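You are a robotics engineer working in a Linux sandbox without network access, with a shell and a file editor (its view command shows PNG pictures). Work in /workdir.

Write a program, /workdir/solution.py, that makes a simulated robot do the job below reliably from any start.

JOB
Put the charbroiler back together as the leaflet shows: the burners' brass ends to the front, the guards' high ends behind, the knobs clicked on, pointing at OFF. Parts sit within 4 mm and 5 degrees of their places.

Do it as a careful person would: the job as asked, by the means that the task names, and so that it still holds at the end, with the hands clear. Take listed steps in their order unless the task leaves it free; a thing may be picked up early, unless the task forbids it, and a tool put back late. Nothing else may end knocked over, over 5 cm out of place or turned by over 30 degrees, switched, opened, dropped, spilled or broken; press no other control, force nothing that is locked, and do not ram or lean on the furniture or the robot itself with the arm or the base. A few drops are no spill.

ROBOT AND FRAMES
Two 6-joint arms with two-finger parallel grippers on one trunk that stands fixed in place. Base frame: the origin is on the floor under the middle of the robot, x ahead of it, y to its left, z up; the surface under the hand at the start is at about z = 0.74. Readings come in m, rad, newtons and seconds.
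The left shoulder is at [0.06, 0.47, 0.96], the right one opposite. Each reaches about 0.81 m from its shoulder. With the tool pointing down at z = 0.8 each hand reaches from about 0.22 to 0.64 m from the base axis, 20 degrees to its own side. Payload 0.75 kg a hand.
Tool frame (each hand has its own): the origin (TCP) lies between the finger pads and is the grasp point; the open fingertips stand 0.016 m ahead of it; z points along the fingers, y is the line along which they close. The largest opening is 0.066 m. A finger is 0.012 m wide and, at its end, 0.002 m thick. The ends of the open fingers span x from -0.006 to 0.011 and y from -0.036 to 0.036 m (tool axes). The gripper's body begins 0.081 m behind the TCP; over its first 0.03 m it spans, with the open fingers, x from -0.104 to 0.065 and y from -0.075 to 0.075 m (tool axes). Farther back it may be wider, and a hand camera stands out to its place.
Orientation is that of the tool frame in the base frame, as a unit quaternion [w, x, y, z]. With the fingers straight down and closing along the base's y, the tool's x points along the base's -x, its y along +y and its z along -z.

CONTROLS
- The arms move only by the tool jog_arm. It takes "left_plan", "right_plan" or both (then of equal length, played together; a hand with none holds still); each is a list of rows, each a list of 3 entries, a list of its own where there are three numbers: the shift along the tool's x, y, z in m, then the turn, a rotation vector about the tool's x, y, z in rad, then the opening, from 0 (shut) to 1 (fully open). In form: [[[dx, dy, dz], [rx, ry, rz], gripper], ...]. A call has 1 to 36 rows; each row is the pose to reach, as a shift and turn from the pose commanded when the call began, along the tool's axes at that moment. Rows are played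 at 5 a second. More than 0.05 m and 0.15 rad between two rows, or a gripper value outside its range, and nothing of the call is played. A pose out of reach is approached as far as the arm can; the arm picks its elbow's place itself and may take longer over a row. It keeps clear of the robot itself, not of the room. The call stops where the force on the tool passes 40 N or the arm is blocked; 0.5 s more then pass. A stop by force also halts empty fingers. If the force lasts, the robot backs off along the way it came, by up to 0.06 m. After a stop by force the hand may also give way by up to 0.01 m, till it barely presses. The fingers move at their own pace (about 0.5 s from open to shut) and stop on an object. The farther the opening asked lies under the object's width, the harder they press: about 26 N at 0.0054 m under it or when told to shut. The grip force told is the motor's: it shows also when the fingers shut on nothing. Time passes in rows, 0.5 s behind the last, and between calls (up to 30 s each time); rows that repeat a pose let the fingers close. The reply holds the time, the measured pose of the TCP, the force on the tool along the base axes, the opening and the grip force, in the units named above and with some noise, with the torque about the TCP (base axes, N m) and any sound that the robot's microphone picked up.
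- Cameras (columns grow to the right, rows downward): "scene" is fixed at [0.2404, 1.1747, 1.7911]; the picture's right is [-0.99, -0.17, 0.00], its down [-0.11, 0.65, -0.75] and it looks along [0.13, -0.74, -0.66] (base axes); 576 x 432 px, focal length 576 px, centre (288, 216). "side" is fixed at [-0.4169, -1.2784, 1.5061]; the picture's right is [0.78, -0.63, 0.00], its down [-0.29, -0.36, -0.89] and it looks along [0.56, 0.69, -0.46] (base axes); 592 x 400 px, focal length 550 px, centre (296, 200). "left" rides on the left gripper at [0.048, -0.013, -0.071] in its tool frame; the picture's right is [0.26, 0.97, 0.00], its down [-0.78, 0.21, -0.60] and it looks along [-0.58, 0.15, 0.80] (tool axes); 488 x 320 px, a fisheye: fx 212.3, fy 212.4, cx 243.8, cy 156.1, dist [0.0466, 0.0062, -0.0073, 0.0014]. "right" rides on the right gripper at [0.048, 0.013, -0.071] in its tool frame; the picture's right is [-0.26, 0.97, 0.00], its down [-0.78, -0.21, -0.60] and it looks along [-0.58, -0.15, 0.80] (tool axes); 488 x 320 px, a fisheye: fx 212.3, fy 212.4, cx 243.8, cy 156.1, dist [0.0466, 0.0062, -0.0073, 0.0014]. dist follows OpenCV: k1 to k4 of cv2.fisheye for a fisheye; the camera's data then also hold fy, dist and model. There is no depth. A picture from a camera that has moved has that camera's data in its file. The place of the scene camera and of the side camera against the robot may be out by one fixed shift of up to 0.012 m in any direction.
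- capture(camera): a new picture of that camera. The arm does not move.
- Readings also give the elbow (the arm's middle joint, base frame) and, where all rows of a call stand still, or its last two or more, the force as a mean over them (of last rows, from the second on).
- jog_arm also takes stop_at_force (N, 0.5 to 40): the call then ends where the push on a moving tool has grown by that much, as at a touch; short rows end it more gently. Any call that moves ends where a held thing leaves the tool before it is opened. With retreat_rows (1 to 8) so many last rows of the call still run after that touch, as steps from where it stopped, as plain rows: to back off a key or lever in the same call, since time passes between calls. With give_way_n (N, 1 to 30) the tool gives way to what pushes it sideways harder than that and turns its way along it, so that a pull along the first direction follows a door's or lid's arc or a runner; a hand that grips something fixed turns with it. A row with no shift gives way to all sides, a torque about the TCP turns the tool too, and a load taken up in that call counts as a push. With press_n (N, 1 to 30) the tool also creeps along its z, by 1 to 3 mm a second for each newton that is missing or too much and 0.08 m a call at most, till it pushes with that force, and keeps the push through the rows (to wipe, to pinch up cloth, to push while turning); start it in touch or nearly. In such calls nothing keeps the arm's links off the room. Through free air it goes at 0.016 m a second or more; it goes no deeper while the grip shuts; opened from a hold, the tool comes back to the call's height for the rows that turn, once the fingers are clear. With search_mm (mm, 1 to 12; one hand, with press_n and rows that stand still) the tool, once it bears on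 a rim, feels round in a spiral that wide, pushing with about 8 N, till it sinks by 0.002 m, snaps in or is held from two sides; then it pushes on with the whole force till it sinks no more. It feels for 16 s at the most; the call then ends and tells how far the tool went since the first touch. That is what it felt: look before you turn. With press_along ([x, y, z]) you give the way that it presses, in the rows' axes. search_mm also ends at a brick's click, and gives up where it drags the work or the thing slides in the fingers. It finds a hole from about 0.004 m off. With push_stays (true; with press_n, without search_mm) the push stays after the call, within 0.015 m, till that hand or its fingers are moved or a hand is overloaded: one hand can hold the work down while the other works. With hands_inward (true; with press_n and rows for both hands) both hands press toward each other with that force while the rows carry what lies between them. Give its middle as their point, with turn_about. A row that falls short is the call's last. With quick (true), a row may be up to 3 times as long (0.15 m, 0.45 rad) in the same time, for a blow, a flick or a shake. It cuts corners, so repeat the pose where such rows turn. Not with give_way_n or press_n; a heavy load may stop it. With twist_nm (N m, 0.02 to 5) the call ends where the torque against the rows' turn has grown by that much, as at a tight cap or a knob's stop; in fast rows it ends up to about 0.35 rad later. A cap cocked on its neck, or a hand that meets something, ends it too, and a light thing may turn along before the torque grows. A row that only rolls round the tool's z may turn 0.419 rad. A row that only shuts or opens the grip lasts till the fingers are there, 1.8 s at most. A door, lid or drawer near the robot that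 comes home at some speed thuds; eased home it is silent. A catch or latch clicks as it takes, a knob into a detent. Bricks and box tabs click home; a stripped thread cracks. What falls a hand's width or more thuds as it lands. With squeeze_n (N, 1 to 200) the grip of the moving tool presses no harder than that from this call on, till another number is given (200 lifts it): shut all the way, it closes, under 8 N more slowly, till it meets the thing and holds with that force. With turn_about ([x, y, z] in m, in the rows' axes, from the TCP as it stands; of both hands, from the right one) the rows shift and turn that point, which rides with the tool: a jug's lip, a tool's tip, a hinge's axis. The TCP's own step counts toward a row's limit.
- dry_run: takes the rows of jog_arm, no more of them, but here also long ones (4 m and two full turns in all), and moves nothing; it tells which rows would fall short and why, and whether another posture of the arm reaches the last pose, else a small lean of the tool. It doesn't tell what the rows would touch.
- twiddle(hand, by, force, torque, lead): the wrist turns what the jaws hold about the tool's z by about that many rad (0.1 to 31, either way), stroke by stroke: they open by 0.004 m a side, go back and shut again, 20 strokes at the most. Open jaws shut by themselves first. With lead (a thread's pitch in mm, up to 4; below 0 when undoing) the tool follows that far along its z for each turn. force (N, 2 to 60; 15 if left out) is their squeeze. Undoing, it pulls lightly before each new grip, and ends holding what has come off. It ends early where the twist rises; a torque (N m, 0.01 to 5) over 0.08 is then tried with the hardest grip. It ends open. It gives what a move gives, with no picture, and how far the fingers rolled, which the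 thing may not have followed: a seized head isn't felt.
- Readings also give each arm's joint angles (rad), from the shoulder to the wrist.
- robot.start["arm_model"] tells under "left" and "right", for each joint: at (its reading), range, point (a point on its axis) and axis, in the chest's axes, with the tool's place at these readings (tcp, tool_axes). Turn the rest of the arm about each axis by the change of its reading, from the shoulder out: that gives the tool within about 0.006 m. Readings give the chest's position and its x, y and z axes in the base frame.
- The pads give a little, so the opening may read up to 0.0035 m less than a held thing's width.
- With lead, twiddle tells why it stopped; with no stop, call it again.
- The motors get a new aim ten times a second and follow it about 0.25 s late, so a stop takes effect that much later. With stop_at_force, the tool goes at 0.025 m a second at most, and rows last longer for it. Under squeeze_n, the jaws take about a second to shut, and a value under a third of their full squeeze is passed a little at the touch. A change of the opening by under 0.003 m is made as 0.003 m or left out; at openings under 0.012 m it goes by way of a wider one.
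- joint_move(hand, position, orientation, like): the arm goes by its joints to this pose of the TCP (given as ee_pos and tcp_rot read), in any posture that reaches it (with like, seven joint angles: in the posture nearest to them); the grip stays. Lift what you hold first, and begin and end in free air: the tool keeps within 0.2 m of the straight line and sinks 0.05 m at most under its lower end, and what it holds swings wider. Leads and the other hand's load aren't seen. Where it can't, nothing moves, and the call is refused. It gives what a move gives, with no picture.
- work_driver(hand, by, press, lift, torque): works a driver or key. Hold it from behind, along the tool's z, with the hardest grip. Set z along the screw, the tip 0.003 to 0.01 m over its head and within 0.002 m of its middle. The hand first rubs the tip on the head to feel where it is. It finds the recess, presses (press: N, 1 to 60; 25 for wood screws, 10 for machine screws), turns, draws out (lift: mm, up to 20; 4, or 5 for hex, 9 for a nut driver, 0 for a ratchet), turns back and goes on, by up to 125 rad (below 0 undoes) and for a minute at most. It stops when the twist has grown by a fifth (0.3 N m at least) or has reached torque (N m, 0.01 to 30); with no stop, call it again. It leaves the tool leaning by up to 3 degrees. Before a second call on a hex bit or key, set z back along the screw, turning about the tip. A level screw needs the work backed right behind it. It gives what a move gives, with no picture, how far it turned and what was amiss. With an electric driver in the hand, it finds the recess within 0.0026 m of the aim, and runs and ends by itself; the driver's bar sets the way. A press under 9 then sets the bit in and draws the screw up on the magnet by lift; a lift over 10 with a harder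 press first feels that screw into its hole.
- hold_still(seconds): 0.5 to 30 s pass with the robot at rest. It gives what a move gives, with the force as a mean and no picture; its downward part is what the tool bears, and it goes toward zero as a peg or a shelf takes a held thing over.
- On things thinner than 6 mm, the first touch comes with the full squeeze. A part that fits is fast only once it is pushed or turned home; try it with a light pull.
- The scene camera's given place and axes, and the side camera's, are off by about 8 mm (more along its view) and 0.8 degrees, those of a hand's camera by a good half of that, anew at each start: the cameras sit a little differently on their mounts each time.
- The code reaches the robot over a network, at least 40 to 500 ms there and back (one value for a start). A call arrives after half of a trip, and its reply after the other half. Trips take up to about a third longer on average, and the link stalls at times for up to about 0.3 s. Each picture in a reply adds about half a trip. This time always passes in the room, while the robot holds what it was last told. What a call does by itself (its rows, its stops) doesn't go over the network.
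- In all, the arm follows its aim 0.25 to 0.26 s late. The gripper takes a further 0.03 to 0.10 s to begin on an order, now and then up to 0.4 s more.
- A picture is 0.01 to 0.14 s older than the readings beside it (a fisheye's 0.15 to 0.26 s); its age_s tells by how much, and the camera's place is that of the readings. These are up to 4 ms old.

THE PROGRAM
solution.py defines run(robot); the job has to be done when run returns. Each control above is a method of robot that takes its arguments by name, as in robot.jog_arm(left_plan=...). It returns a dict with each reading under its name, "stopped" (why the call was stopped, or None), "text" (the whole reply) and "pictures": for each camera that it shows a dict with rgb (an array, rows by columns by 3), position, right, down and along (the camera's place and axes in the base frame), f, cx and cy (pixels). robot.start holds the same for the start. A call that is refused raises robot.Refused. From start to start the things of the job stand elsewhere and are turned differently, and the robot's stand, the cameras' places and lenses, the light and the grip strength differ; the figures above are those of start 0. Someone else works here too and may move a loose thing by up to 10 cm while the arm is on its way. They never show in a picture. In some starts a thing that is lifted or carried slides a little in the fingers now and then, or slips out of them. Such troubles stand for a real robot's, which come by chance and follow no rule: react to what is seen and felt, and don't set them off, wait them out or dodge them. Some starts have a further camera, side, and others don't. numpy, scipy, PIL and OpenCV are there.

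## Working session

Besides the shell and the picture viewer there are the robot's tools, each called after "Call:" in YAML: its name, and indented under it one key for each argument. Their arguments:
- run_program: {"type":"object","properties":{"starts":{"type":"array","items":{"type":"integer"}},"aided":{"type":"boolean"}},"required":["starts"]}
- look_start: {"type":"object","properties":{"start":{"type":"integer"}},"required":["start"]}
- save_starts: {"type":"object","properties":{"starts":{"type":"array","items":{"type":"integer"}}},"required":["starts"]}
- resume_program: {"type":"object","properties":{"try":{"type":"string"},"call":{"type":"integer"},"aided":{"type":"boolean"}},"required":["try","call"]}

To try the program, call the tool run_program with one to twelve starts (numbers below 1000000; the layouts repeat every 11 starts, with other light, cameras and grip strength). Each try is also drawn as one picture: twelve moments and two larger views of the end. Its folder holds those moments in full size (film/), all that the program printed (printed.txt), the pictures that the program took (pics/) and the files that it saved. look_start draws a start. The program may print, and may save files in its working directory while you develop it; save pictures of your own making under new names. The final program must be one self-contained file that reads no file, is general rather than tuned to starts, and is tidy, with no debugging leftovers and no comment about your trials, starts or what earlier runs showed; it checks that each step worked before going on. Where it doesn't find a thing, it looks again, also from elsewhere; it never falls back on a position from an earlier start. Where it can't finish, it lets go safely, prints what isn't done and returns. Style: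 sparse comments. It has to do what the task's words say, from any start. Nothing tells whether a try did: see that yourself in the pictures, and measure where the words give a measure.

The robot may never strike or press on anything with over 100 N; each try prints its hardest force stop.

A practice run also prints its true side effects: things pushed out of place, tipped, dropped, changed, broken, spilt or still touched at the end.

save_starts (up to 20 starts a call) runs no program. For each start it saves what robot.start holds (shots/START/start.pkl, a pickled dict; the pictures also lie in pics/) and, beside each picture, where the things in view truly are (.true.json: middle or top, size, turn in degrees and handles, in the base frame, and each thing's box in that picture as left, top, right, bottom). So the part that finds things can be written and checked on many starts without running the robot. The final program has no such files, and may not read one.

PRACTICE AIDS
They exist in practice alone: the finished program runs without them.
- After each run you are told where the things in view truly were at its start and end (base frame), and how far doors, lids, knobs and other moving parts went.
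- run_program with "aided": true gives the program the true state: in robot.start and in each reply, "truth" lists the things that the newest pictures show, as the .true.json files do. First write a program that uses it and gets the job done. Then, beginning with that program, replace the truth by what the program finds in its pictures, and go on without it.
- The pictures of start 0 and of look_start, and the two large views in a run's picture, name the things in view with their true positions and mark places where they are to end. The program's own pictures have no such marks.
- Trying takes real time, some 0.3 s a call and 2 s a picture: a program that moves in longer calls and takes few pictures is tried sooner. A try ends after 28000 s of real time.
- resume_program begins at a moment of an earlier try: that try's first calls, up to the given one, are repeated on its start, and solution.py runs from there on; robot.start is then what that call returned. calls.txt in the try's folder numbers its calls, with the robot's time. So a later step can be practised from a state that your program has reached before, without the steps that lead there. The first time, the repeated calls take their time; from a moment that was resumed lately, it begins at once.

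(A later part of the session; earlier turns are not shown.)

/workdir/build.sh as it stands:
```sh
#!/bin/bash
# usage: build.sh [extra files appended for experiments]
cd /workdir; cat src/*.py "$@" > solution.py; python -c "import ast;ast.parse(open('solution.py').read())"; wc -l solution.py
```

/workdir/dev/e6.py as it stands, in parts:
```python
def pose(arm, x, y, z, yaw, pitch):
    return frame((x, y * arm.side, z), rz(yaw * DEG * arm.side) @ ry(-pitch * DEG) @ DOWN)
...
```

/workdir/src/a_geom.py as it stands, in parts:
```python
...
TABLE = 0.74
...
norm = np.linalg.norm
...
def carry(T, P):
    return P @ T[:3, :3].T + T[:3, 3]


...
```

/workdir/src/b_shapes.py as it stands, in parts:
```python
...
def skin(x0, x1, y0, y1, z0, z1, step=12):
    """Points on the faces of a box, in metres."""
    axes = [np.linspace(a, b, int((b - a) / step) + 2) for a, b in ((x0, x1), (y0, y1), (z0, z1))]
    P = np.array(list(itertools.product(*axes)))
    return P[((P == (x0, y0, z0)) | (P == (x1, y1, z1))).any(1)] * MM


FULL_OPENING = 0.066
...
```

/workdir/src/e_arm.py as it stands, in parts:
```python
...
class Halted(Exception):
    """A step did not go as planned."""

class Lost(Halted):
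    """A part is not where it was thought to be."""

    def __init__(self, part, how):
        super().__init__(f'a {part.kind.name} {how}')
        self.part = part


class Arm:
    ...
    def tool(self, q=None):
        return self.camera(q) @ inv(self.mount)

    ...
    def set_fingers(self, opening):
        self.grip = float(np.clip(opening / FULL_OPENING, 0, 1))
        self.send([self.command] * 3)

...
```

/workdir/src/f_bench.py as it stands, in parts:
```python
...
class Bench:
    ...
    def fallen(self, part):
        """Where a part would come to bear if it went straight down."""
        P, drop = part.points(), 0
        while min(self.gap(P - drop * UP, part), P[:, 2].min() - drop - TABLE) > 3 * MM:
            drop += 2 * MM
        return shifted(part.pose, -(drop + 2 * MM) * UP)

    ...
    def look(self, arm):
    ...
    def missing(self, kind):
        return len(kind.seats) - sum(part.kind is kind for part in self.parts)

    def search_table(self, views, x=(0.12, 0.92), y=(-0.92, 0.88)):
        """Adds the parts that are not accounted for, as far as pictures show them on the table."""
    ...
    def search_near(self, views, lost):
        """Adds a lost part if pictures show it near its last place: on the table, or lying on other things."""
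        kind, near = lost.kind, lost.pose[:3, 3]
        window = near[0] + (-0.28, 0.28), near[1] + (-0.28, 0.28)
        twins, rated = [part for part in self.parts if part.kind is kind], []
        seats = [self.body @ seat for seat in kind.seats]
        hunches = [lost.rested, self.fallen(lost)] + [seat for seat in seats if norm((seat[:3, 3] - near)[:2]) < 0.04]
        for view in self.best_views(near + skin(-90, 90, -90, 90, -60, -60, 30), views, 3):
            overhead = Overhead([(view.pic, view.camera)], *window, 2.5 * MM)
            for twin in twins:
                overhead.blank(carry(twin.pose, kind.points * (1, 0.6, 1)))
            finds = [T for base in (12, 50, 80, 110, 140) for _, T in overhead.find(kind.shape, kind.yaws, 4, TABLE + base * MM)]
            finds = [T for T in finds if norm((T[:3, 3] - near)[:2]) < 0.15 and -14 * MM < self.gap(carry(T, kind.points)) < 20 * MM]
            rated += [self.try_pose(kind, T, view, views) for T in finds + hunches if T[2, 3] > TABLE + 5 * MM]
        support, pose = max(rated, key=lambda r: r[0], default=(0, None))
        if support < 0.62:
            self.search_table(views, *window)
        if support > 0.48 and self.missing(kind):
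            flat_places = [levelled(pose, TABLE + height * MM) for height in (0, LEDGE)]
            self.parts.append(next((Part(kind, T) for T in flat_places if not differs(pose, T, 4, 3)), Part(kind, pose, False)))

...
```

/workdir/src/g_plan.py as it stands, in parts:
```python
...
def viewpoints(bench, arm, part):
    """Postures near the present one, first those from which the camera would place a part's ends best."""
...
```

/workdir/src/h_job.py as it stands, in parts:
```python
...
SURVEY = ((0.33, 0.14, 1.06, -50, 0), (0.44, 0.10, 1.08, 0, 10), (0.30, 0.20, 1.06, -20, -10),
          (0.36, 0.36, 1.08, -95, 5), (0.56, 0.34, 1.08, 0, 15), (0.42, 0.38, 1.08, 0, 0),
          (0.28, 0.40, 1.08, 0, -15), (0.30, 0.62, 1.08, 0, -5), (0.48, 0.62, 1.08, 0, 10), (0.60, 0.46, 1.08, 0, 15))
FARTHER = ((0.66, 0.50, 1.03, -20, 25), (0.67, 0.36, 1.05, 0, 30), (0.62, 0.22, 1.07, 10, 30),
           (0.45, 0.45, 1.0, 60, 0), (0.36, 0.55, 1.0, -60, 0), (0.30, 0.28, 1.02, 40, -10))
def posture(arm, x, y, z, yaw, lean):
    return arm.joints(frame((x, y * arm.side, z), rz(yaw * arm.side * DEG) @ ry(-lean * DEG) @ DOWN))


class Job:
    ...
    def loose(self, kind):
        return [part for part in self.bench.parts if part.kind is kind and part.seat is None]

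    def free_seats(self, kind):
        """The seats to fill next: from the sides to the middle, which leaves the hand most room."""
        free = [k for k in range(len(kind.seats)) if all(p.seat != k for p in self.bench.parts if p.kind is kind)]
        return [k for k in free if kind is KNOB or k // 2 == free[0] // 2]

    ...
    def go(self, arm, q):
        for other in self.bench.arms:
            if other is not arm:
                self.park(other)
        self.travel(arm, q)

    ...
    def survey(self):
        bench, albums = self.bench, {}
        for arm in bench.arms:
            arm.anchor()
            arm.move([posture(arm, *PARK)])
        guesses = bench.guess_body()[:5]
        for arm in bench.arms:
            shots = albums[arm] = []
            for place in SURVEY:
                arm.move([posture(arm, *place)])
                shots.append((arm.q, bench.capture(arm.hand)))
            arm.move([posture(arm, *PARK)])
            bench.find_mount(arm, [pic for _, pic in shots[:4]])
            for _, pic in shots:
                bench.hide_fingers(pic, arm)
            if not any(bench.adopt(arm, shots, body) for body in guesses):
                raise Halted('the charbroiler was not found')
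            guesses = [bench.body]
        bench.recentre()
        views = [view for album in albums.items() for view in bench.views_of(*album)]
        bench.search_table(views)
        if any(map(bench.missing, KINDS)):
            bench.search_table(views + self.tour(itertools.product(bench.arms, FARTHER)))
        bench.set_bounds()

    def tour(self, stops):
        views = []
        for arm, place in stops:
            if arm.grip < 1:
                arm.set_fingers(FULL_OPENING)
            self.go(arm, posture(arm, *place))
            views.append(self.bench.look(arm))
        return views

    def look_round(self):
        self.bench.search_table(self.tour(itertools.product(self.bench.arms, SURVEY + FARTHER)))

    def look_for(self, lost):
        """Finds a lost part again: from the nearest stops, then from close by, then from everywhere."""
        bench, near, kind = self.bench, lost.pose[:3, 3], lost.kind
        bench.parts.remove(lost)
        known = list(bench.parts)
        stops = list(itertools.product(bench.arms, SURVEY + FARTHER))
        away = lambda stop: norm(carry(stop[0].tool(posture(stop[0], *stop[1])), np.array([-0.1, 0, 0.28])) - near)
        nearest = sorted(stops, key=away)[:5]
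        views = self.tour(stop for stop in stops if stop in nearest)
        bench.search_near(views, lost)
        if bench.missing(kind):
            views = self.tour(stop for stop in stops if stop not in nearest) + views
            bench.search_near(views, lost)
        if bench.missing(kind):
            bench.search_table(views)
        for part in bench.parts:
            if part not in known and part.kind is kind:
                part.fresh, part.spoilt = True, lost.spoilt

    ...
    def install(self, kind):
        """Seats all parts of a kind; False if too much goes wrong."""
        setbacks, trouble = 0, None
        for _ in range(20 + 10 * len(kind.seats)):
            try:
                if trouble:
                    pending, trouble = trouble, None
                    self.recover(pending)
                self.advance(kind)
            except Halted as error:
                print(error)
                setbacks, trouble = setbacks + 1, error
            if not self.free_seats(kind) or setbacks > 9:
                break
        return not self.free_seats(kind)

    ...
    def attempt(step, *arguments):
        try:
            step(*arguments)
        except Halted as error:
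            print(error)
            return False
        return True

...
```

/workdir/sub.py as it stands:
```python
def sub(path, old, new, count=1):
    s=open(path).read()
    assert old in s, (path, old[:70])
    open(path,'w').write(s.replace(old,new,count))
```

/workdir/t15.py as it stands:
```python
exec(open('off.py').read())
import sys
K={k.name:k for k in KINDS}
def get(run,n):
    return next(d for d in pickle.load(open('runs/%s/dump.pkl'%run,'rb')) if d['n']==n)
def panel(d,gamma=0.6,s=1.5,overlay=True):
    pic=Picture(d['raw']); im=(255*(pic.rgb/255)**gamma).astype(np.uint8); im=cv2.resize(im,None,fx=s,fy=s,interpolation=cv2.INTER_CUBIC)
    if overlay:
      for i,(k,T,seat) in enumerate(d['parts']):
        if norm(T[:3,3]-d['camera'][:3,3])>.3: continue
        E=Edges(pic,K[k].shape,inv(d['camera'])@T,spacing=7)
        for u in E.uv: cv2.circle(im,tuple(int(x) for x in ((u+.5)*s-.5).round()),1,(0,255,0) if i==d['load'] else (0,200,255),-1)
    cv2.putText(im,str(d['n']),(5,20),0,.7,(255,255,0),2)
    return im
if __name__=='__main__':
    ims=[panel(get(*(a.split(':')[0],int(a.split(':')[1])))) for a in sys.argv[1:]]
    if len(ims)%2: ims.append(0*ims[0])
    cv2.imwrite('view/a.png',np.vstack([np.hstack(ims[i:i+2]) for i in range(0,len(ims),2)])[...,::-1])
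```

```bash
cd /workdir && cat src/b_shapes*; cat dev/dbg.py; cat lg.sh lr.sh lt.sh; cat t18.py
```

```text
# ---------------------------------------------------------------- the charbroiler, its parts and the hand
# The body's frame lies on the table under the firebox with x to the back. A part's frame lies
# under its middle, with x along it (to the back when it is in place).

PITCH, INNER, OUTER, LEDGE, STEM, WALL_TOP = 100.5, 151.2, 166.4, 79.5, -232.2, 157.7
STEPS = ((85.5, 49.3), (101.8, 81.6), (113.0, 115.5), (123.9, 127.6), (135.2, 0))
SIDES, ROWS = (-1, 1), (-PITCH, PITCH, 0)


def body_shape():
    under, end, plate, panel = 12.3, 135.2, -140.9, -191.2
    solids = [box(-85.5, 85.5, -INNER, INNER, under, 29.8), box(end, 136.5, -172.7, 172.7, under, 229.8),
              box(plate, -end, -OUTER, OUTER, under, 99.8), box(panel, plate, -OUTER, OUTER, under, 59.7),
              box(-260.8, panel, -OUTER, OUTER, under, LEDGE)]
    for s in SIDES:
        solids += [box(-end, end, s * INNER, s * OUTER, under, WALL_TOP),
                   box(panel, plate, s * 102.5, s * OUTER, 59.7, LEDGE),
                   box(plate, -end, s * INNER, s * OUTER, 99.8, 169.8)]
        solids += [box(s * x, s * far, -INNER, INNER, under, z) for (x, z), (far, _) in zip(STEPS, STEPS[1:])]
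        for y, t in itertools.product(ROWS, SIDES):
            solids += [box(s * 86.4, s * 101.8, y + t * 13.7, y + t * 21.2, 49.3, 59.7),
                       box(s * 103.5, s * 113.0, y + t * 27.8, y + t * 35.4, 81.6, 88.1)]
    solids += [prism(2, LEDGE, 90.3, circle(STEM, y, 3.5, 16)) for y in ROWS]
    return Shape([(v, 'steel') for v in solids])


def patch(x0, x1, y, z):
    return np.array([(x0, -y, z), (x1, -y, z), (x1, y, z), (x0, y, z)])


def burner_shape():
    solids = [(box(-100, -50.8, -11.4, 11.4, 0, 23), 'brass'), (box(80.5, 100.2, -11.6, 11.6, 0, 23.1), 'iron'),
              (prism(0, -50.8, 80.5, circle(0, 12, 11.9)), 'iron')]
    ports = [(patch(x - 1.4, x + 1.4, 1.4, 24), 'white') for x in range(-40, 69, 9)]
    return Shape(solids, [(patch(-88.7, -64.3, 6, 23), 'iron')] + ports)


def radiant_shape():
    return Shape([(prism(0, -111, 111, [(0, 26.9), (-26.1, 11.4), (-26.1, 0), (26.1, 0), (26.1, 11.4)]), 'copper')])


def grate_shape():
    bar = np.array([(9.8, 1.8), (20.3, 1.8), (20.3, 20.6), (18.5, 23.5), (11.6, 23.5), (9.8, 20.6)])
    solids = [prism(0, -122, 122, bar * (s, 1)) for s in SIDES] + [box(-4, 4, -9.8, 9.8, 1.2, 8)]
    return Shape([(v, 'iron') for v in solids + [box(s * 110.9, s * 122, -28.8, 28.8, 0, 10) for s in SIDES]])


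def guard_shape():
    end = 133.5
    solids = [box(-end, end, s * 12, s * 10.5, 0, 13.9) for s in SIDES] + [box(-end, end, -12, 12, 13.9, 15.4)]
    solids += [prism(1, -1.1, 1.1, [(-end, 15.4), (end, 15.4), (end, 82.2), (28.9, 82.2), (-end, 34.7)])]
    return Shape([(v, 'steel') for v in solids])


def trough_shape():
    solids = [box(-100, 100, s * 20, s * 22, 0, 40) for s in SIDES] + [box(s * 98, s * 100, -20, 20, 0, 40) for s in SIDES]
    return Shape([(v, 'steel') for v in solids + [box(-98, 98, -20, 20, 0, 2)]])


def knob_shape():
    disc = np.array([(*p, z) for r, z in ((18.8, 0), (17.0, 14.9)) for p in circle(0, 0, r, 24)])
    return Shape([(disc, 'iron'), (box(-16.4, 16.4, -5.4, 5.4, 14.9, 30.6), 'iron')],
                 [(patch(1, 15.5, 1.6, 30.6), 'white')], step=MM)


def finger_solids(side, opening=0.0):
    """One finger in the tool's frame, in mm."""
    layers = ((15.0, -0.9, 9.0, 0.0, 2.1), (-40.0, -20.8, 19.8, 5.54, 26.4), (-57.5, -27.1, 19.8, 7.3, 28.0))
    wedge = np.array([(x, y, z) for z, x0, x1, y0, y1 in layers for x in (x0, x1) for y in (y0, y1)])
    solids = wedge, prism(1, 7.8, 26.6, circle(18.1, -50.5, 9.8, 24)), box(-18.3, 22.5, 7.8, 28.5, -81, -57.5)
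    return [((v + (0, opening / 2, 0)) * (1, side, 1), 'iron') for v in solids]


def thinned(P, cell):
    return P[np.unique(np.floor(P / cell).astype(int), axis=0, return_index=True)[1]]


def skin(x0, x1, y0, y1, z0, z1, step=12):
    """Points on the faces of a box, in metres."""
    axes = [np.linspace(a, b, int((b - a) / step) + 2) for a, b in ((x0, x1), (y0, y1), (z0, z1))]
    P = np.array(list(itertools.product(*axes)))
    return P[((P == (x0, y0, z0)) | (P == (x1, y1, z1))).any(1)] * MM


FULL_OPENING = 0.066
FINGERTIP = np.array([4, 0, 15]) * MM
PADS = frame(FINGERTIP - (0, 0, 6 * MM))
OPEN_FINGERS = Shape(finger_solids(-1, 66) + finger_solids(1, 66), step=0.5 * MM, outline_only=True)
FINGER_EDGES = Shape(finger_solids(1)).P
FINGER_POINTS = thinned(FINGER_EDGES, 5 * MM)
PALM_POINTS = np.vstack([skin(-24, 20, -75, 75, -104, -75), skin(-106, -55, -23, 23, -140, -100, 18),
                         skin(38, 66, -24, 24, -92, -70, 18), skin(-38, 38, -38, 38, -200, -110, 30)])
HAND_CORNERS = np.array([*itertools.product((-24, 20), (-75, -62, -50, 50, 62, 75), (-75,)),
                         *itertools.product((-106, 66), (-23, 23), (-92,))]) * MM
BODY = body_shape()
BODY_BLOCKS = [skin(-261, -141, -167, 167, 0, 80, 40), skin(-141, 136, -167, 167, 0, 158, 40),
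               skin(135, 137, -173, 173, 0, 230, 40)]


def fingers_at(opening, points=FINGER_POINTS):
    return [(points + (0, opening / 2, 0)) * (1, s, 1) for s in SIDES]


def both_ways(values):
    return sorted({s * v for v in values for s in SIDES})


def grasps(width, tip, touch, middle=0, offsets=(0, 12, 24, 36), lever=20, aside=0, rolls=(0,), turn=0, cost=0.0):
    """Tool poses on a part, with the fingertips down to tip and the middle of their touch at touch."""
    found = []
    choices = both_ways(offsets), both_ways([aside]), both_ways(rolls), range(-40, 41, 8), (0, 180)
    for offset, y, roll, pitch, flip in itertools.product(*choices):
        R = rz((turn + flip) * DEG) @ rx(roll * DEG) @ ry(pitch * DEG) @ DOWN
        depth = (5 * abs(R[2, 0]) + (width / 2 + 2) * abs(R[2, 1]) + tip - touch) / R[2, 2]
        pose = frame(np.array([middle + offset, y, touch]) * MM - R @ (FINGERTIP - (0, 0, depth * MM)), R)
        found.append((pose, width * MM, cost + (offset / lever) ** 2 + (pitch / 40) ** 2 + (roll / 25) ** 2))
    return found


def trough_grasps():
    """A trough is taken by a wall. It shows where it lies along the fingers only if an end is under the camera."""
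    ends = np.array([(-98, 0, 36), (98, 0, 36)]) * MM
    return [(pose, width, cost + 4 * (carry(inv(pose), ends)[:, 0].max() > 50 * MM))
            for pose, width, cost in grasps(2.0, 26, 33, offsets=(0, 28, 54, 64), lever=70, aside=21)]


class Kind:
    """A sort of part. At the heights of its gates above the seat it enters a guide; on its way down it keeps a berth
    to the front and to the middle. It may be taken rolled by tilts, and let go askew (roll, sideways shift, height). At shelf it can
    wait on the body's ledge."""

    def __init__(self, name, shape, weight, seats, gates, shelf, holds, tows=(), reversible=False, tilts=(),
                 askew=((0, 0, 0),), berth=(0, 0)):
        self.name, self.shape, self.weight, self.shelf = name, shape, weight, shelf * MM
        self.berths = [-np.array([berth[0], berth[1] * np.sign(y), 0]) * MM for _, y, _, _ in seats]
        self.seats, self.gates = [frame(np.array(p) * MM, rz(yaw * DEG)) for *p, yaw in seats], np.array(gates) * MM
        self.turns = [frame(R=rz(a)) for a in ((0, np.pi) if reversible else (0,))]
        self.yaws = np.arange(0, 360 / len(self.turns), 4 if shape.high[0] > 50 * MM else 45) * DEG
        self.tilts = np.array(both_ways((0,) + tilts)) * DEG
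        self.askew = np.array(sorted({(s * r, s * y, z) for r, y, z in askew for s in SIDES})) * (DEG, MM, MM)
        self.points = thinned(shape.P, 7 * MM)
        holds = [hold for hold in holds if shape.distance(carry(hold[0], PALM_POINTS)).min() > 6 * MM]
        self.grasps, self.widths, self.grasp_costs = (np.array(column) for column in zip(*holds))
        tows = [hold for hold in tows if self.clears(hold[0], hold[1] + 14 * MM)]
        self.tows, self.tow_width = np.array([hold[0] for hold in tows]), max([hold[1] for hold in tows], default=0)

    def clears(self, tool, opening):
        return self.shape.distance(carry(tool, np.vstack([*fingers_at(opening), PALM_POINTS]))).min() > MM

    def ends(self, pose):
        return carry(pose, np.array([self.shape.low, self.shape.high]) * (1, 0, 0))

    def misfit(self, pose, wanted):
        """How far the two ends lie from where they are wanted, in the level axes of that place."""
        return (self.ends(pose) - self.ends(wanted)) @ rz(yaw_of(wanted))

    def perches(self):
        """Ways to lie over a seat: home, or with an end or both held up by a guide."""
        length, heights = self.shape.high[0] - self.shape.low[0], (0, *self.gates)
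        return [frame((0, 0, (a + b) / 2), ry(np.arcsin((a - b) / length)))
                for a, b in itertools.product(heights, heights) if abs(a - b) < length / 4]


BURNER = Kind('burner', burner_shape(), 2.8, [(0, y, 49.3, 0) for y in ROWS], (32.3, 10.4), -210,
              grasps(23.6, 2.5, 12, rolls=(0, 7)) + grasps(23.6, 1, 12, rolls=(14, 20, 26), cost=0.3),
              grasps(23.6, 3, 12, offsets=(0, 30, 70), rolls=(0, 12, 24)),
              askew=[(0, 0, z) for z in (0, 6, 12, 17, 22)])
RADIANT = Kind('radiant', radiant_shape(), 1.6, [(0, y, 81.6, 0) for y in ROWS], (33.9, 6.5), -196,
               grasps(52.2, 3, 7) + grasps(52.2, 5.5, 8.5, cost=1),
               grasps(52.2, 3, 7, offsets=(0, 40, 85), rolls=(0, 7)), True, (4, 7),
               [(roll, 0, z) for roll in (0, 4, 7, 10) for z in (0, 4, 10, 16)])
GRATE = Kind('grate', grate_shape(), 6.2, [(0, y, 115.5, 0) for y in (-121.5, 121.5, -61.2, 61.2, 0)], (12.1,), -196,
             grasps(40.6, 9, 15, offsets=(0, 10), lever=8) + grasps(10.5, 10.5, 16, offsets=(0, 6), lever=4, aside=15, cost=2),
             grasps(12, 9.5, 16, offsets=(0, 20, 45, 85), aside=15, rolls=(0, 12, 20, 28, 36)),
             True, (6, 11), berth=(0, 9))
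GUARD = Kind('guard', guard_shape(), 1.5, [(0, s * 158.8, WALL_TOP - 13.9, 0) for s in SIDES], (13.9,), -210,
             grasps(2.2, 55, 66, middle=12), grasps(2.2, 28, 38, offsets=(0, 40, 80), rolls=(0, 12)),
             tilts=(6, 12), askew=[(6, 0.7, 0)], berth=(12, 0))
TROUGH = Kind('trough', trough_shape(), 1.2, [(-166, 0, 59.7, 90)], (40.1, 19.8), -201,
              trough_grasps(), grasps(2.0, 26, 33, offsets=(0, 40, 70), aside=21, rolls=(0, 12, 24)),
              True, (6, 11, 16, 22, 28), askew=[(0, 0, 0), (5, 1, 0)], berth=(5, 0))
KNOB = Kind('knob', knob_shape(), 0.3, [(STEM, y, LEDGE, 0) for y in ROWS], (10.8,), -222,
            grasps(10.8, 18, 24, offsets=(0,)) + grasps(32.8, 18, 24, offsets=(0,), turn=90, cost=1.5))
KINDS = BURNER, RADIANT, GRATE, GUARD, TROUGH, KNOB


# ======== development hooks
import pickle, time, traceback
np.set_printoptions(precision=1, suppress=True, linewidth=200)
KNAME = {'tube burner': 'burner', 'flame radiant': 'radiant', 'cast iron grate': 'grate', 'splash guard': 'guard', 'grease trough': 'trough', 'gas knob': 'knob'}
class Spy:
    def __init__(s, robot): s.r, s.start, s.Refused, s.n, s.truth, s.last, s.t = robot, robot.start, robot.Refused, 0, robot.start.get('truth'), robot.start, 0
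    def __getattr__(s, name):
        def call(**kw):
            s.n += 1
            r = getattr(s.r, name)(**kw)
            if name == 'capture': s.truth, s.raw = r.get('truth'), r['pictures'][kw['camera']]
            else:
                s.last, s.t = r, r.get('time_s', s.t)
                extra = [l for l in r['text'].split('\n') if any(w in l.lower() for w in ('sound', 'heard', 'click', 'thud', 'reach', 'short', 'left the', 'slid'))]
                if r.get('stopped') or extra or len(kw) > 1 and name == 'jog_arm': log('!!', name, r.get('stopped'), ' / '.join(l for l in r['text'].split('\n') if not l.startswith(('left_', 'right_', 'chest', 'time_s')))[:330])
            return r
        return call
SPY = None; W = np.eye(4); DUMP = []; JOB = None
def log(*a): print('%4d' % SPY.n, *a, flush=True, file=OUT)
def true_poses():
    return [(KNAME[t['name']], flat(t['centre'][0], t['centre'][1], (t['yaw'] + (0 if t['name'] == 'grease trough' else 90)) * DEG, t['foot_top_z'][0]), t) for t in SPY.truth or [] if t['name'] in KNAME]
def versus(part):
    c = [(norm((inv(W) @ T)[:3, 3] - part.pose[:3, 3]), inv(W) @ T, t) for k, T, t in true_poses() if k == part.kind.name]
    if not c: return ''
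    d, T, t = min(c, key=lambda x: x[0])
    if d > .06: return 'true: none near'
    T = min((T @ u for u in part.kind.turns), key=lambda U: norm(U - part.pose))
    mid = carry(part.pose, (part.kind.shape.low + part.kind.shape.high) / 2)
    e = (np.r_[T[:2, 3], t['centre'][2]] - mid) @ rz(yaw_of(part.pose))
    return 'true-mine %s yaw %.1f' % (e / MM, wrap(yaw_of(T) - yaw_of(part.pose)) / DEG)
def desc(s):
    G = s.grasp; rel = inv(s.spot.pose) @ s.pose
    return '%s p%.0f r%.0f o%.0f w%.0f t%.0f z%.0f op%.1f h%.0f' % (s.arm.hand[0], np.arcsin(G[2, 0]) / DEG, np.arcsin(G[2, 1]) / DEG, carry(G, FINGERTIP - (0, 0, .004))[0] / MM, s.width / MM, np.arcsin(rel[2, 1]) / DEG, rel[2, 3] / MM, (s.opening - s.width) / 2 / MM, s.hover / MM)
def hook(cls, name):
    def deco(f):
        old = getattr(cls, name); setattr(cls, name, lambda *a, **k: f(old, *a, **k))
    return deco
def tw(T): d = untwist(T); return np.r_[d[:3] / MM, d[3:] / DEG]
FITS = []
@hook(Fit, '__init__')
def _(old, s, pic, shape, guess, cov, *a, **k):
    old(s, pic, shape, guess, cov, *a, **k); FITS.append((shape, s, guess)); del FITS[:-30]
@hook(Job, 'survey')
def _(old, job):
    global W, JOB
    JOB = job; old(job); b = job.bench
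    log('survey', {k.name: b.missing(k) for k in KINDS if b.missing(k)}, 'body', b.body[:2, 3] / MM, '%.2f' % (yaw_of(b.body) / DEG), 'cpu %.0f' % time.process_time())
    tr = [(KNAME[t['name']], np.array(t['centre'][:2])) for t in SPY.start.get('truth') or [] if t['name'] in KNAME]
    if tr:
        pairs = [(p.pose[:2, 3], min((c for k, c in tr if k == p.kind.name), key=lambda c: norm(c - p.pose[:2, 3]), default=np.zeros(2))) for p in b.parts]
        A, B = map(np.array, zip(*[(a, c) for a, c in pairs if norm(a - c) < .04] or pairs))
        a, c = A - A.mean(0), B - B.mean(0); yaw = np.arctan2((a[:, 0] * c[:, 1] - a[:, 1] * c[:, 0]).sum(), (a * c).sum())
        W = frame(np.r_[B.mean(0) - rz(yaw)[:2, :2] @ A.mean(0), 0], rz(yaw))
        log('W', tw(W), 'rms %.1f' % (np.sqrt(((A @ W[:2, :2].T + W[:2, 3] - B) ** 2).mean()) / MM), 'true body', (W @ b.body)[:2, 3] / MM, '%.2f' % (yaw_of(W @ b.body) / DEG))
TARGET = None
@hook(Bench, 'look')
def _(old, b, arm, *a, **k):
    before, held = arm.tool(), arm.held; del FITS[:]
    v = old(b, arm, *a, **k)
    f = [f for s, f, g in FITS if s is BODY]
    txt = 'look ' + ('body n%d s%.2f' % (f[-1].count, f[-1].support) if f else '') + ' dtool %s' % tw(inv(before) @ arm.tool())
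    if arm.part:
        f = [f for s, f, g in FITS if s is arm.part.kind.shape]
        if f: txt += ' | load s%.2f/%d d%s' % (arm.load_support, len(f), tw(inv(PADS) @ arm.held @ inv(held) @ PADS))
        if TARGET is not None: m = arm.part.kind.misfit(arm.part.pose, TARGET) / MM; txt += ' | x%.1f y%.1f,%.1f z%.1f,%.1f' % (m[:, 0].mean(), *m[:, 1], *m[:, 2])
        txt += ' ' + versus(arm.part)
    log(txt)
    DUMP.append(dict(n=SPY.n, raw=SPY.raw, hand=arm.hand, q=arm.q, camera=v.camera, cov=v.cov, mount=arm.mount, opening=arm.opening, held=arm.held, load=b.parts.index(arm.part) if arm.part else None, body=b.body, parts=[(p.kind.name, p.pose, p.seat) for p in b.parts], truth=SPY.truth, W=W))
    return v
@hook(Bench, 'measure')
def _(old, b, part, *a, **k):
    before = part.pose; del FITS[:]
    ok = old(b, part, *a, **k); f = max((f for s, f, g in FITS if s is part.kind.shape), key=lambda f: f.merit)
    log('measure', part.kind.name, bool(ok), 'n%d s%.2f' % (f.count, f.support), 'd', tw(inv(before) @ part.pose), versus(part)); return ok
@hook(Plan, '__init__')
def _(old, P, b, part, *a, **k):
    t = time.process_time(); old(P, b, part, *a, **k)
    log('PLAN', part.kind.name, (part.pose[:3, 3] / MM).round(), 'cost %.1f %.1fs' % (P.cost, time.process_time() - t), 'seat', P.steps[-1].spot.seat if P.steps else None, ' | '.join(desc(s) for s in P.steps))
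@hook(Job, 'put')
def _(old, job, part, stance):
    global TARGET
    TARGET = stance.pose
    try: return old(job, part, stance)
    finally: TARGET = None
@hook(Arm, 'set_fingers')
def _(old, arm, w):
    before = arm.tool(); old(arm, w)
    if w == 0 or arm.part: log('fingers %.1f -> %.1f' % (w / MM, arm.opening / MM), 'F%.0f' % SPY.last[arm.hand + '_gripper_force'], 'moved', tw(inv(before) @ arm.tool()))
@hook(Arm, 'creep')
def _(old, arm, goal, point=None, *a, **k):
    old(arm, goal, point, *a, **k)
    p = goal[:3, 3] if point is None else point
    if VERBOSE: log('  creep err', (carry(arm.tool() @ inv(goal), p) - p) / MM, untwist(arm.tool() @ inv(goal))[3:] / DEG)
MOVES = []
@hook(Arm, 'move')
def _(old, arm, path, pace=FAST, touching=False):
    q0, c0, side = arm.q, unchain(arm.command), arm.play.side
    try: old(arm, path, pace, touching)
    except Halted: snap('halt', hand=arm.hand, q0=q0, path=path); raise
    MOVES.append(dict(n=SPY.n, t=SPY.t, hand=arm.hand, q0=q0, c0=c0, side0=side, side=arm.play.side, path=np.array(path), c=unchain(arm.command), q=arm.q, pace=pace, rest=0, free=not touching, load=arm.part and arm.part.kind.name, held=arm.held, force=SPY.last[arm.hand + '_wrist_force']))
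@hook(Rake, '__init__')
def _(old, r, b, part):
    old(r, b, part); log('RAKE', part.kind.name, ((r.shift / MM).round(), r.opening, r.gripping) if r.tools else None, [round(np.arccos(-T[2, 2]) / DEG) for T in r.tools])
def snap(why, **more):
    b = JOB.bench
    arms = [{k: v for k, v in a.__dict__.items() if k not in ('robot', 'play', 'part', 'sights')} for a in b.arms]
    SNAPS.append(dict(n=SPY.n, why=why, body=b.body, far=b.far, wide=b.wide, parts=[(p.kind.name, p.pose, p.seat, p.level, p.home) for p in b.parts], arms=arms, loads=[b.parts.index(a.part) if a.part in b.parts else None for a in b.arms], **more))
SNAPS = []
old_route = find_route
def find_route(bench, arm, goal, *a, **k):
    t = time.process_time()
    try: r = old_route(bench, arm, goal, *a, **k)
    except Halted: snap('route', hand=arm.hand, goal=goal); raise
    if time.process_time() - t > 3: log('slow route %.1f' % (time.process_time() - t))
    return r
@hook(Job, 'recover')
def _(old, job, trouble):
    log('TROUBLE', trouble); snap('trouble'); old(job, trouble)
@hook(Job, 'sits')
def _(old, job, part, arm):
    wanted = part.pose; ok = old(job, part, arm)
    log('SITS' if ok else 'MISSEATED', part.kind.name, tw(inv(wanted) @ part.pose), versus(part)); return ok
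@hook(Job, 'advance')
def _(old, job, kind):
    snap('advance'); old(job, kind)
@hook(Bench, 'search_table')
def _(old, b, *a, **k):
    n = len(b.parts); old(b, *a, **k)
    log('search', len(b.parts) - n, 'found; missing', {k.name: b.missing(k) for k in KINDS if b.missing(k)}, [(p.kind.name, (p.pose[:2, 3] / MM).round(), versus(p)) for p in b.parts[n:]] if n else '')
@hook(Bench, 'measure_across')
def _(old, b, arm, view):
    held = arm.held; del FITS[:]; old(b, arm, view); f = FITS[-1][1]
    m = arm.part.kind.misfit(arm.part.pose, TARGET) / MM
    log('across n%d s%.2f' % (f.count, f.support), 'd', tw(inv(PADS) @ arm.held @ inv(held) @ PADS), '| x%.1f y%.1f,%.1f z%.1f,%.1f' % (m[:, 0].mean(), *m[:, 1], *m[:, 2]), versus(arm.part))
@hook(Bench, 'search_near')
def _(old, b, *a, **k):
    n = len(b.parts); old(b, *a, **k)
    log('search near', [(p.kind.name, (p.pose[:3, 3] / MM).round(), p.level, versus(p)) for p in b.parts[n:]])
@hook(Job, 'install')
def _(old, job, kind):
    return old(job, kind) if not ONLY or kind.name in ONLY else True
def report():
    if not JOB or JOB.bench.body is None: return
    b = JOB.bench
    print('seated', ''.join(str(sum(p.seat is not None for p in b.parts if p.kind is k)) for k in KINDS), 'calls', SPY.n, 'sim %.0f cpu %.0f' % (SPY.t, time.process_time()))
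ONLY = ()
VERBOSE = True
main = run
def run(robot):
    global SPY
    SPY = Spy(robot)
    global OUT
    OUT = open('log.txt', 'w')
    try: main(SPY)
    except Exception: print(traceback.format_exc()[-600:]); log(traceback.format_exc())
    log('END sim %.0f s cpu %.0f s' % (SPY.t, time.process_time()))
    report(); pickle.dump(dict(snaps=SNAPS, start={k: v for k, v in robot.start.items() if k != 'pictures'}, W=W), open('snaps.pkl', 'wb'))
    pickle.dump(DUMP, open('dump.pkl', 'wb')); pickle.dump(MOVES, open('moves.pkl', 'wb'))
#!/bin/bash
# usage: lg.sh run  -> key events
grep -E "PLAN|RAKE|TROUBLE|SITS|MISSEATED|!!|search|survey|Error|slow|END" /workdir/runs/$1/log.txt | cut -c1-${2:-170}
#!/bin/bash
# usage: lr.sh run a b -> log lines of calls a..b
awk -v a=$2 -v b=$3 '$1>=a && $1<=b' /workdir/runs/$1/log.txt | sed -E 's/ +/ /g; s/dtool \[[^]]*\] ?//; s/true-mine/T/' | cut -c1-${4:-190}
#!/bin/bash
# usage: lt.sh run pattern before after [k] [width] -> log lines round the k-th match
n=$(grep -n -E "$2" /workdir/runs/$1/log.txt | sed -n "${5:-1}p" | cut -d: -f1)
sed -n "$((n-$3)),$((n+$4))p" /workdir/runs/$1/log.txt | sed -E 's/ +/ /g; s/dtool \[[^]]*\] ?//; s/true-mine/T/; s/right joints allow.*//; s/left joints allow.*//; s/creep err/ce/; s/look body/lb/' | cut -c1-${6:-170}
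# kinematic dry run of the whole job: python3 t18.py 2 3 ...
exec(open('t3.py').read().split("if __name__")[0])
V=os.environ.get('V')
def move(a,path,pace=FAST,touching=False):
    a.q=np.array(path[-1]); a.command=chain(a.q)[0]
    if a.part: a.part.pose=a.tool()@a.held
Arm.move=move; Arm.anchor=lambda a:None; Arm.send=lambda a,*x,**k:{'text':'click','stopped':None}
PEND=[0]
def sf(a,w): a.opening=w if w or not PEND[0] else PEND[0]-1*MM; a.grip=w/.066
Arm.set_fingers=sf
def creep(a,goal,*x,**k):
    q=a.joints(goal)
    if not allowed(q,.08): raise Halted('cannot reach')
    if q[1]<a.q[1] and not a.can_lift(a.q): q=a.trimmed(goal,goal[:3,3],1.0)
    move(a,[q])
Arm.creep=creep
Bench.look=lambda b,a:None; Bench.measure=lambda *a,**k:True
ot=Job.take
def take(j,part,s):
    PEND[0]=s.width; ot(j,part,s); PEND[0]=0
Job.take=take
Job.press_on=lambda j,s:creep(s.arm,s.pose@inv(s.arm.held))
Job.square_up=lambda *a:None; Arm.wrenched=lambda a:False
viewpoints=lambda b,a,p:[a.q]
ST=dict()
oroute=find_route
FAILS=[]
def find_route(b,a,goal,*x,**k):
    t=time.time()
    try: r=oroute(b,a,goal,*x,**k)
    except Halted:
        print('  NO ROUTE',a.hand,a.part and a.part.kind.name,a.tool()[:3,3],a.tool(goal)[:3,3],'%.1fs'%(time.time()-t)); r=[goal]
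    ST['route'].append(time.time()-t); return r
op=Plan.__init__
def pi(P,b,part,*a,**k):
    t=time.time(); op(P,b,part,*a,**k); ST['plan'].append(time.time()-t)
    if not any(x.part for x in b.arms):
        ST['txt'].append('%s%.0f%s'%(part.kind.name[:2],P.cost,'R' if len(P.steps)>2 else ''))
        if V: print(part.kind.name,'%.2f %.2f'%tuple(part.pose[:2,3]),'cost %.1f %.1fs'%(P.cost,time.time()-t),P.steps[-1].spot.seat if P.steps else None,' | '.join(desc(s) for s in P.steps[:1]+P.steps[-1:]),len(P.steps))
Plan.__init__=pi
ofl=Stance.find_leeway
def fl(s,b):
    ofl(s,b)
    if V and s.spot.seat is not None: print('    leeway',np.round(np.array(s.leeway)/DEG,1))
Stance.find_leeway=fl
ork=Job.rake
def rk(j,part,r): ST['txt'].append('<%.0f%s%s>'%(norm(r.shift)/MM,'T%.0f'%(np.arcsin(abs(r.tools[0][2,1]))/DEG) if r.gripping else 'H%.0f'%(np.arccos(-r.tools[0][2,2])/DEG),'' if r.opening else 's')); ork(j,part,r)
Job.rake=rk
for n in map(int,sys.argv[1:]):
    J=Job.__new__(Job); J.bench=B=load(n); ST.update(route=[],plan=[],txt=[])
    for a in B.arms: move(a,[posture(a,*PARK)]); a.opening=.066
    for kind in KINDS:
        if kind.name not in os.environ.get('K',kind.name) or not J.install(kind):
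            if kind.name in os.environ.get('K',kind.name): ST['txt'].append('FAIL')
            for a in B.arms: a.hold(None); move(a,[posture(a,*PARK)])
            for p in J.loose(kind): p.seat=J.free_seats(kind)[0]; p.pose=B.body@kind.seats[p.seat]
    print(n,' '.join(ST['txt']),'| route %d %.0fs max %.1f plan %.0fs max %.1f'%(len(ST['route']),sum(ST['route']),max(ST['route']),sum(ST['plan']),max(ST['plan'])),flush=True)
```

```bash
cd /workdir && cat > e1.py <<'EOF'
from sub import sub
p='src/h_job.py'
sub(p,'''    def tour(self, stops):
        views = []
        for arm, place in stops:
            if arm.grip < 1:
                arm.set_fingers(FULL_OPENING)
            self.go(arm, posture(arm, *place))
            views.append(self.bench.look(arm))
        return views

    def look_round(self):
        self.bench.search_table(self.tour(itertools.product(self.bench.arms, SURVEY + FARTHER)))
''','''    def stops(self, places):
        return [(arm, posture(arm, *place)) for arm in self.bench.arms for place in places]

    def tour(self, stops):
        views = []
        for arm, q in stops:
            if arm.grip < 1:
                arm.set_fingers(FULL_OPENING)
            if self.attempt(self.go, arm, q):
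                views.append(self.bench.look(arm))
        return views
''')
sub(p,'''self.tour(itertools.product(bench.arms, FARTHER))''','''self.tour(self.stops(FARTHER))''')
sub(p,'''        """Finds a lost part again: from the nearest stops, then from close by, then from everywhere."""
        bench, near, kind = self.bench, lost.pose[:3, 3], lost.kind
        bench.parts.remove(lost)
        known = list(bench.parts)
        stops = list(itertools.product(bench.arms, SURVEY + FARTHER))
        away = lambda stop: norm(carry(stop[0].tool(posture(stop[0], *stop[1])), np.array([-0.1, 0, 0.28])) - near)
        nearest = sorted(stops, key=away)[:5]
        views = self.tour(stop for stop in stops if stop in nearest)
        bench.search_near(views, lost)
        if bench.missing(kind):
            views = self.tour(stop for stop in stops if stop not in nearest) + views
            bench.search_near(views, lost)
        if bench.missing(kind):
            bench.search_table(views)
        for part in bench.parts:
''','''        """Finds a lost part again: from close by and the nearest stops, then from everywhere."""
        bench, near, kind = self.bench, lost.pose[:3, 3], lost.kind
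        arm = min(bench.arms, key=lambda arm: norm(arm.tool()[:3, 3] - near))
        lost.pose, stops = bench.fallen(lost), self.stops(SURVEY + FARTHER)
        views = [] if lost.pose[2, 3] < TABLE + 0.02 else self.tour((arm, q) for q in viewpoints(bench, arm, lost)[:2])
        bench.parts.remove(lost)
        known = list(bench.parts)
        order = np.argsort([norm(carry(arm.tool(q), np.array([-0.1, 0, 0.28])) - near) for arm, q in stops])
        for numbers in (order[:5], order[5:]):
            if bench.missing(kind):
                views += self.tour(stops[k] for k in sorted(numbers))
                bench.search_near(views, lost)
        if bench.missing(kind):
            bench.search_table(views)
        for part in bench.parts:
''')
EOF
grep -n "look_round\|fallen" src/* dev/*
```

```text
src/f_bench.py:75:    def fallen(self, part):
src/f_bench.py:297:        hunches = [lost.rested, self.fallen(lost)] + [seat for seat in seats if norm((seat[:3, 3] - near)[:2]) < 0.04]
src/h_job.py:92:    def look_round(self):
src/h_job.py:426:            self.look_round()
src/h_job.py:449:        self.attempt(arm.creep, shifted(self.bench.fallen(part), -MM * UP) @ inv(arm.held))
```

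```bash
cd /workdir && cat >> e1.py <<'EOF'
sub(p,'''        if bench.missing(kind):
            bench.search_table(views)
        for part in bench.parts:
''','''        if bench.missing(kind):
            bench.search_table(views)
        if bench.missing(kind) and lost.pose[2, 3] > TABLE + 0.02:
            raise Missing(f'a {kind.name} may lie unseen on the charbroiler')
        for part in bench.parts:
''')
sub(p,'''            self.look_round()
            if not self.loose(kind):
                raise Halted(f'a {kind.name} is missing')
''','''            self.bench.search_table(self.tour(self.stops(SURVEY + FARTHER)))
            if not self.loose(kind):
                raise Missing(f'a {kind.name} is missing')
''')
sub(p,'''            if not self.free_seats(kind) or setbacks > 9:
''','''            if not self.free_seats(kind) or setbacks > 9 or isinstance(trouble, Missing):
''')
sub('src/e_arm.py','''class Lost(Halted):''','''class Missing(Halted):
    """A part cannot be found."""


class Lost(Halted):''')
p='src/f_bench.py'
sub(p,"[lost.rested, self.fallen(lost)]","[lost.rested, lost.pose]")
sub(p,"near + skin(-90, 90, -90, 90, -60, -60, 30), views, 3","near + skin(-90, 90, -90, 90, 0, 0, 30), views, 3")
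EOF
PYTHONPATH=. python3 e1.py && ./build.sh dev/dbg.py && cat t44.py && sed -n 1,40p t3.py
```

```text
2360 solution.py
# replay search_near for every lost part: python3 t44.py 'runs glob' [call]
exec(open('t15.py').read().split("if __name__")[0])
np.set_printoptions(precision=1,suppress=True,linewidth=200)
import time,os,glob
KN={'tube burner': 'burner', 'flame radiant': 'radiant', 'cast iron grate': 'grate', 'splash guard': 'guard', 'grease trough': 'trough', 'gas knob': 'knob'}
os_=Bench.try_pose
def sp(b,kind,T,*a):
    s,P=os_(b,kind,T,*a); print('   %.2f'%s,(W@T)[:3,3]/MM,'->',(W@P)[:3,3]/MM,untwist(P)[3:]/DEG); return s,P
if os.environ.get('V'): Bench.try_pose=sp
for folder in sorted(f for g in sys.argv[1].split(',') for f in glob.glob('runs/'+g)):
    if not os.path.exists(folder+'/snaps.pkl'): continue
    SN=pickle.load(open(folder+'/snaps.pkl','rb')); ALL=None
    for S in SN['snaps']:
        if S['why']!='trouble' or len(sys.argv)>2 and S['n']!=int(sys.argv[2]): continue
        ALL=ALL or pickle.load(open(folder+'/dump.pkl','rb'))
        D=[d for d in ALL if d['n']>S['n']][:5]
        if len(D)<5 or len(D[0]['parts'])!=len(S['parts'])-1 or len(D[-1]['parts'])!=len(D[0]['parts']): continue
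        r=Fake(); r.start=SN['start']; B=Bench(r); B.body=S['body']; W=D[0]['W']
        for i,(name,T,seat,level,home) in enumerate(S['parts']):
            p=Part(K[name],T); p.seat,p.level=seat,level
            if any(k==name and norm(U-T)<1e-6 for k,U,_ in D[0]['parts']): B.parts.append(p)
            else:
                lost=p; before=[d for d in ALL if d['n']<=S['n'] and d['load'] is None and len(d['parts'])==len(S['parts'])]
                if before: lost.rested=before[-1]['parts'][i][1]
        views=[]
        for d in D:
            arm=B.arms[HANDS.index(d['hand'])]; arm.mount,arm.opening=d['mount'],d['opening']
            v=View.__new__(View); v.pic,v.camera,v.cov=Picture(d['raw']),d['camera'],d['cov']; B.hide_fingers(v.pic,arm); views.append(v)
        old=list(B.parts); t=time.time(); B.search_near(views,lost)
        out=[]
        for p in B.parts:
            if p in old: continue
            mid=carry(W@p.pose,(p.kind.shape.low+p.kind.shape.high)/2)
            c=[t for d in D for t in d['truth'] or [] if KN.get(t['name'])==p.kind.name]
            e=min((np.array(t['centre'])-mid for t in c),key=norm,default=np.zeros(3))
            out.append((p.kind.name,(mid/MM).round(),p.level,'err',e/MM,'s%.2f'%B.support(p,views,spread(1.5,.8))[0]))
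        print(folder[5:],S['n'],lost.kind.name,'%.0fs'%(time.time()-t),*[x for o in out for x in o],flush=True)
exec(open('off.py').read())
import sys,os
K={k.name:k for k in KINDS}
def load(n):
    st,log=pickle.load(open(surveys()[n]+'/log.pkl','rb')); r=Fake(); r.start=st
    B=Bench(r); B.body,cal,parts=pickle.load(open('view/bench%d.pkl'%n,'rb'))
    for a,c in zip(B.arms,cal): a.mount,a.errors,a.cov=c
    B.parts=[Part(K[k],T) for k,T in parts]
    if n==11: B.parts.append(Part(GRATE,flat(.743,-.365,-70*DEG)))
    for s in SIDES: B.far[s]=max(p.points()[:,0].max() for p in B.parts if (p.pose[1,3]-B.body[1,3])*s>0)
    B.wide=max(.8,max(abs(p.points()[:,1]).max() for p in B.parts)+.02)
    return B
def desc(s):
    G=s.grasp; T=s.pose; rel=inv(s.spot.pose)@T
    return '%s b%.2f p%.0f r%.0f o%.0f t%.0f y%.0f z%.0f op%.1f h%.0f'%(s.arm.hand[0],s.arm.joints(T@G)[2]-ELBOW_SET,np.arcsin(G[2,0])/DEG,np.arcsin(G[2,1])/DEG,carry(G,FINGERTIP-(0,0,.004))[0]/MM,np.arcsin(rel[2,1])/DEG,rel[1,3]/MM,rel[2,3]/MM,(s.opening-s.width)/2/MM,s.hover/MM)
if __name__=='__main__':
  for n in map(int,sys.argv[1:]):
    B=load(n); print('==',n,B.body[:2,3],B.far,B.wide)
    for kind in KINDS:
        if kind.name not in os.environ.get('K',kind.name):
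            for k,p in enumerate([p for p in B.parts if p.kind is kind]): p.seat=k; p.pose=B.body@kind.seats[k]
        while True:
            todo=[p for p in B.parts if p.kind is kind and p.seat is None]
            if not todo: break
            free=[k for k in range(len(kind.seats)) if all(p.seat!=k for p in B.parts if p.kind is kind)]
            if kind is GRATE: free=[k for k in free if k//2==free[0]//2]
            t=time.time(); part=min(todo,key=lambda p:p.pose[0,3]); P=Plan(B,part,free)
            print(kind.name,'%.2f %.2f'%tuple(part.pose[:2,3]),'cost %.1f %.1fs'%(P.cost,time.time()-t),P.steps[-1].spot.seat if P.steps else None,' | '.join(desc(s) for s in P.steps[:1]+P.steps[-1:]),len(P.steps))
            part.seat=P.steps[-1].spot.seat if P.steps else free[0]; part.pose=B.body@kind.seats[part.seat]
```

```bash
cd /workdir && sed -i 's/old=list(B.parts); t=time.time(); B.search_near/old=list(B.parts); lost.pose=B.fallen(lost); t=time.time(); B.search_near/' t44.py && sed -i 's/^Bench.look=lambda b,a:None; /Bench.look=lambda b,a:None; Bench.measure_across=lambda *a:None; /' t18.py && (OMP_NUM_THREADS=1 python3 t18.py 2 3 4 5 6 7 > view/t18a.txt 2>&1 &  OMP_NUM_THREADS=1 python3 t18.py 8 9 10 11 12 > view/t18b.txt 2>&1; wait); cat view/t18a.txt view/t18b.txt | cut -c1-260
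```

```text
2 bu10R bu6 bu11 bu6R bu3 ra3 ra5R ra2 <90H33> ra6R ra3 gr3 gr7R gr4 grinf <40T0> gr1 grinf <140T0> gr7R gr4 <30T28> <260T28> gr5 gu1 gu4R gu1 tr1 kn0 kn0 kn3R kn0 | route 91 25s max 1.4 plan 22s max 2.1
3 bu5 bu6R bu3 bu5R bu1 ra2 ra4R ra1 <120T7> ra3 gr3 gr6R gr3 gr0 grinf <130T0> gr4R gr2 <90T36> <300T36> gr1 gu1 gu3R gu1 tr1 kn0 kn0 kn2 | route 85 24s max 1.4 plan 18s max 2.5
4 bu7R bu3 bu12R bu9 bu4R bu1 ra4R ra1 ra8 <110H33> ra4R ra1 gr2 gr9R gr6 gr3 grinf <150T0> gr8 <30T28> <330T36> gr1 gu3 gu4R gu1 tr1 kn0 kn0 kn0 | route 89 24s max 2.9 plan 19s max 3.1
5 bu2 bu9R bu6 bu1 ra1 ra5R ra2 <70T7> ra1 gr3 gr5R gr2 gr1 grinf <110T0> gr4R gr0 <240T20> gr4R gr2 gu1 gu3R gu1 <90T24> tr1 kn0 kn1 kn3 | route 83 28s max 2.0 plan 18s max 2.2
6 bu5 bu6R bu3 bu2 ra2 ra4R ra1 ra3 grinf <40T20> gr2 gr6R gr3 gr0 grinf <150T0> gr5R gr2 grinf <90T0> grinf <170T0> gr5R gr2 gu2 gu3R gu1 tr1 kn0 kn0 kn3R kn0 | route 87 26s max 1.6 plan 21s max 4.5
7 bu6R bu2 bu6R bu3 bu4R bu1 ra4R ra1 ra7R ra3 <160H42> ra4R ra0 gr2 gr8 gr0 grinf <150T0> gr1 <30T36> <300T36> gr1 gu4R gu1 gu5 tr1 kn0 kn0 kn0 | route 88 21s max 1.2 plan 15s max 1.4
8 bu4 bu14R bu12 bu3 ra2 ra6R ra3 <120H33> ra2 gr4 gr6R gr3 gr3 <210T12> gr4R gr1 <140T36> grinf <200T0> gr7R gr4 gu1 gu4R gu1 tr1 kn0 kn0 kn3 | route 85 28s max 2.1 plan 18s max 1.7
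9 bu2 bu10R bu7 bu1 ra1 ra5R ra2 <100T7> ra1 gr2 gr5R gr2 gr1 grinf <120T0> gr3R gr0 grinf <180T0> gr8R gr2 gu1 gu3R gu1 tr1 kn0 kn1 kn3R kn0 | route 87 34s max 2.9 plan 22s max 2.5
10 bu4 bu7R bu3 bu4 ra2 ra4R ra1 <100T7> ra3 gr8R gr2 gr6R gr3 gr0 grinf <100T0> gr4R gr1 <30T12> <200T0> gr2 gu2 gu3R gu1 tr1 kn0 kn0 kn3R kn0 | route 86 24s max 1.3 plan 17s max 2.3
11 bu4R bu1 bu5R bu1 bu4R bu0 ra4R ra1 ra5R ra2 ra5R ra0 gr2 gr4 gr0 grinf <150T0> gr1 <60T36> <240T36> gr0 gu3 gu4R gu0 tr1 kn0 kn0 kn0 | route 86 24s max 1.1 plan 18s max 1.9
12 bu4R bu2 bu6R bu4 bu4R bu1 ra3 ra4R ra1 <110H33> ra3R ra1 gr2 gr7R gr4 grinf gr0 grinf <100T0> gr2 <220T20> gr1 gu3 gu3R gu0 tr1 kn0 kn0 kn1 | route 87 23s max 1.4 plan 19s max 2.0
```

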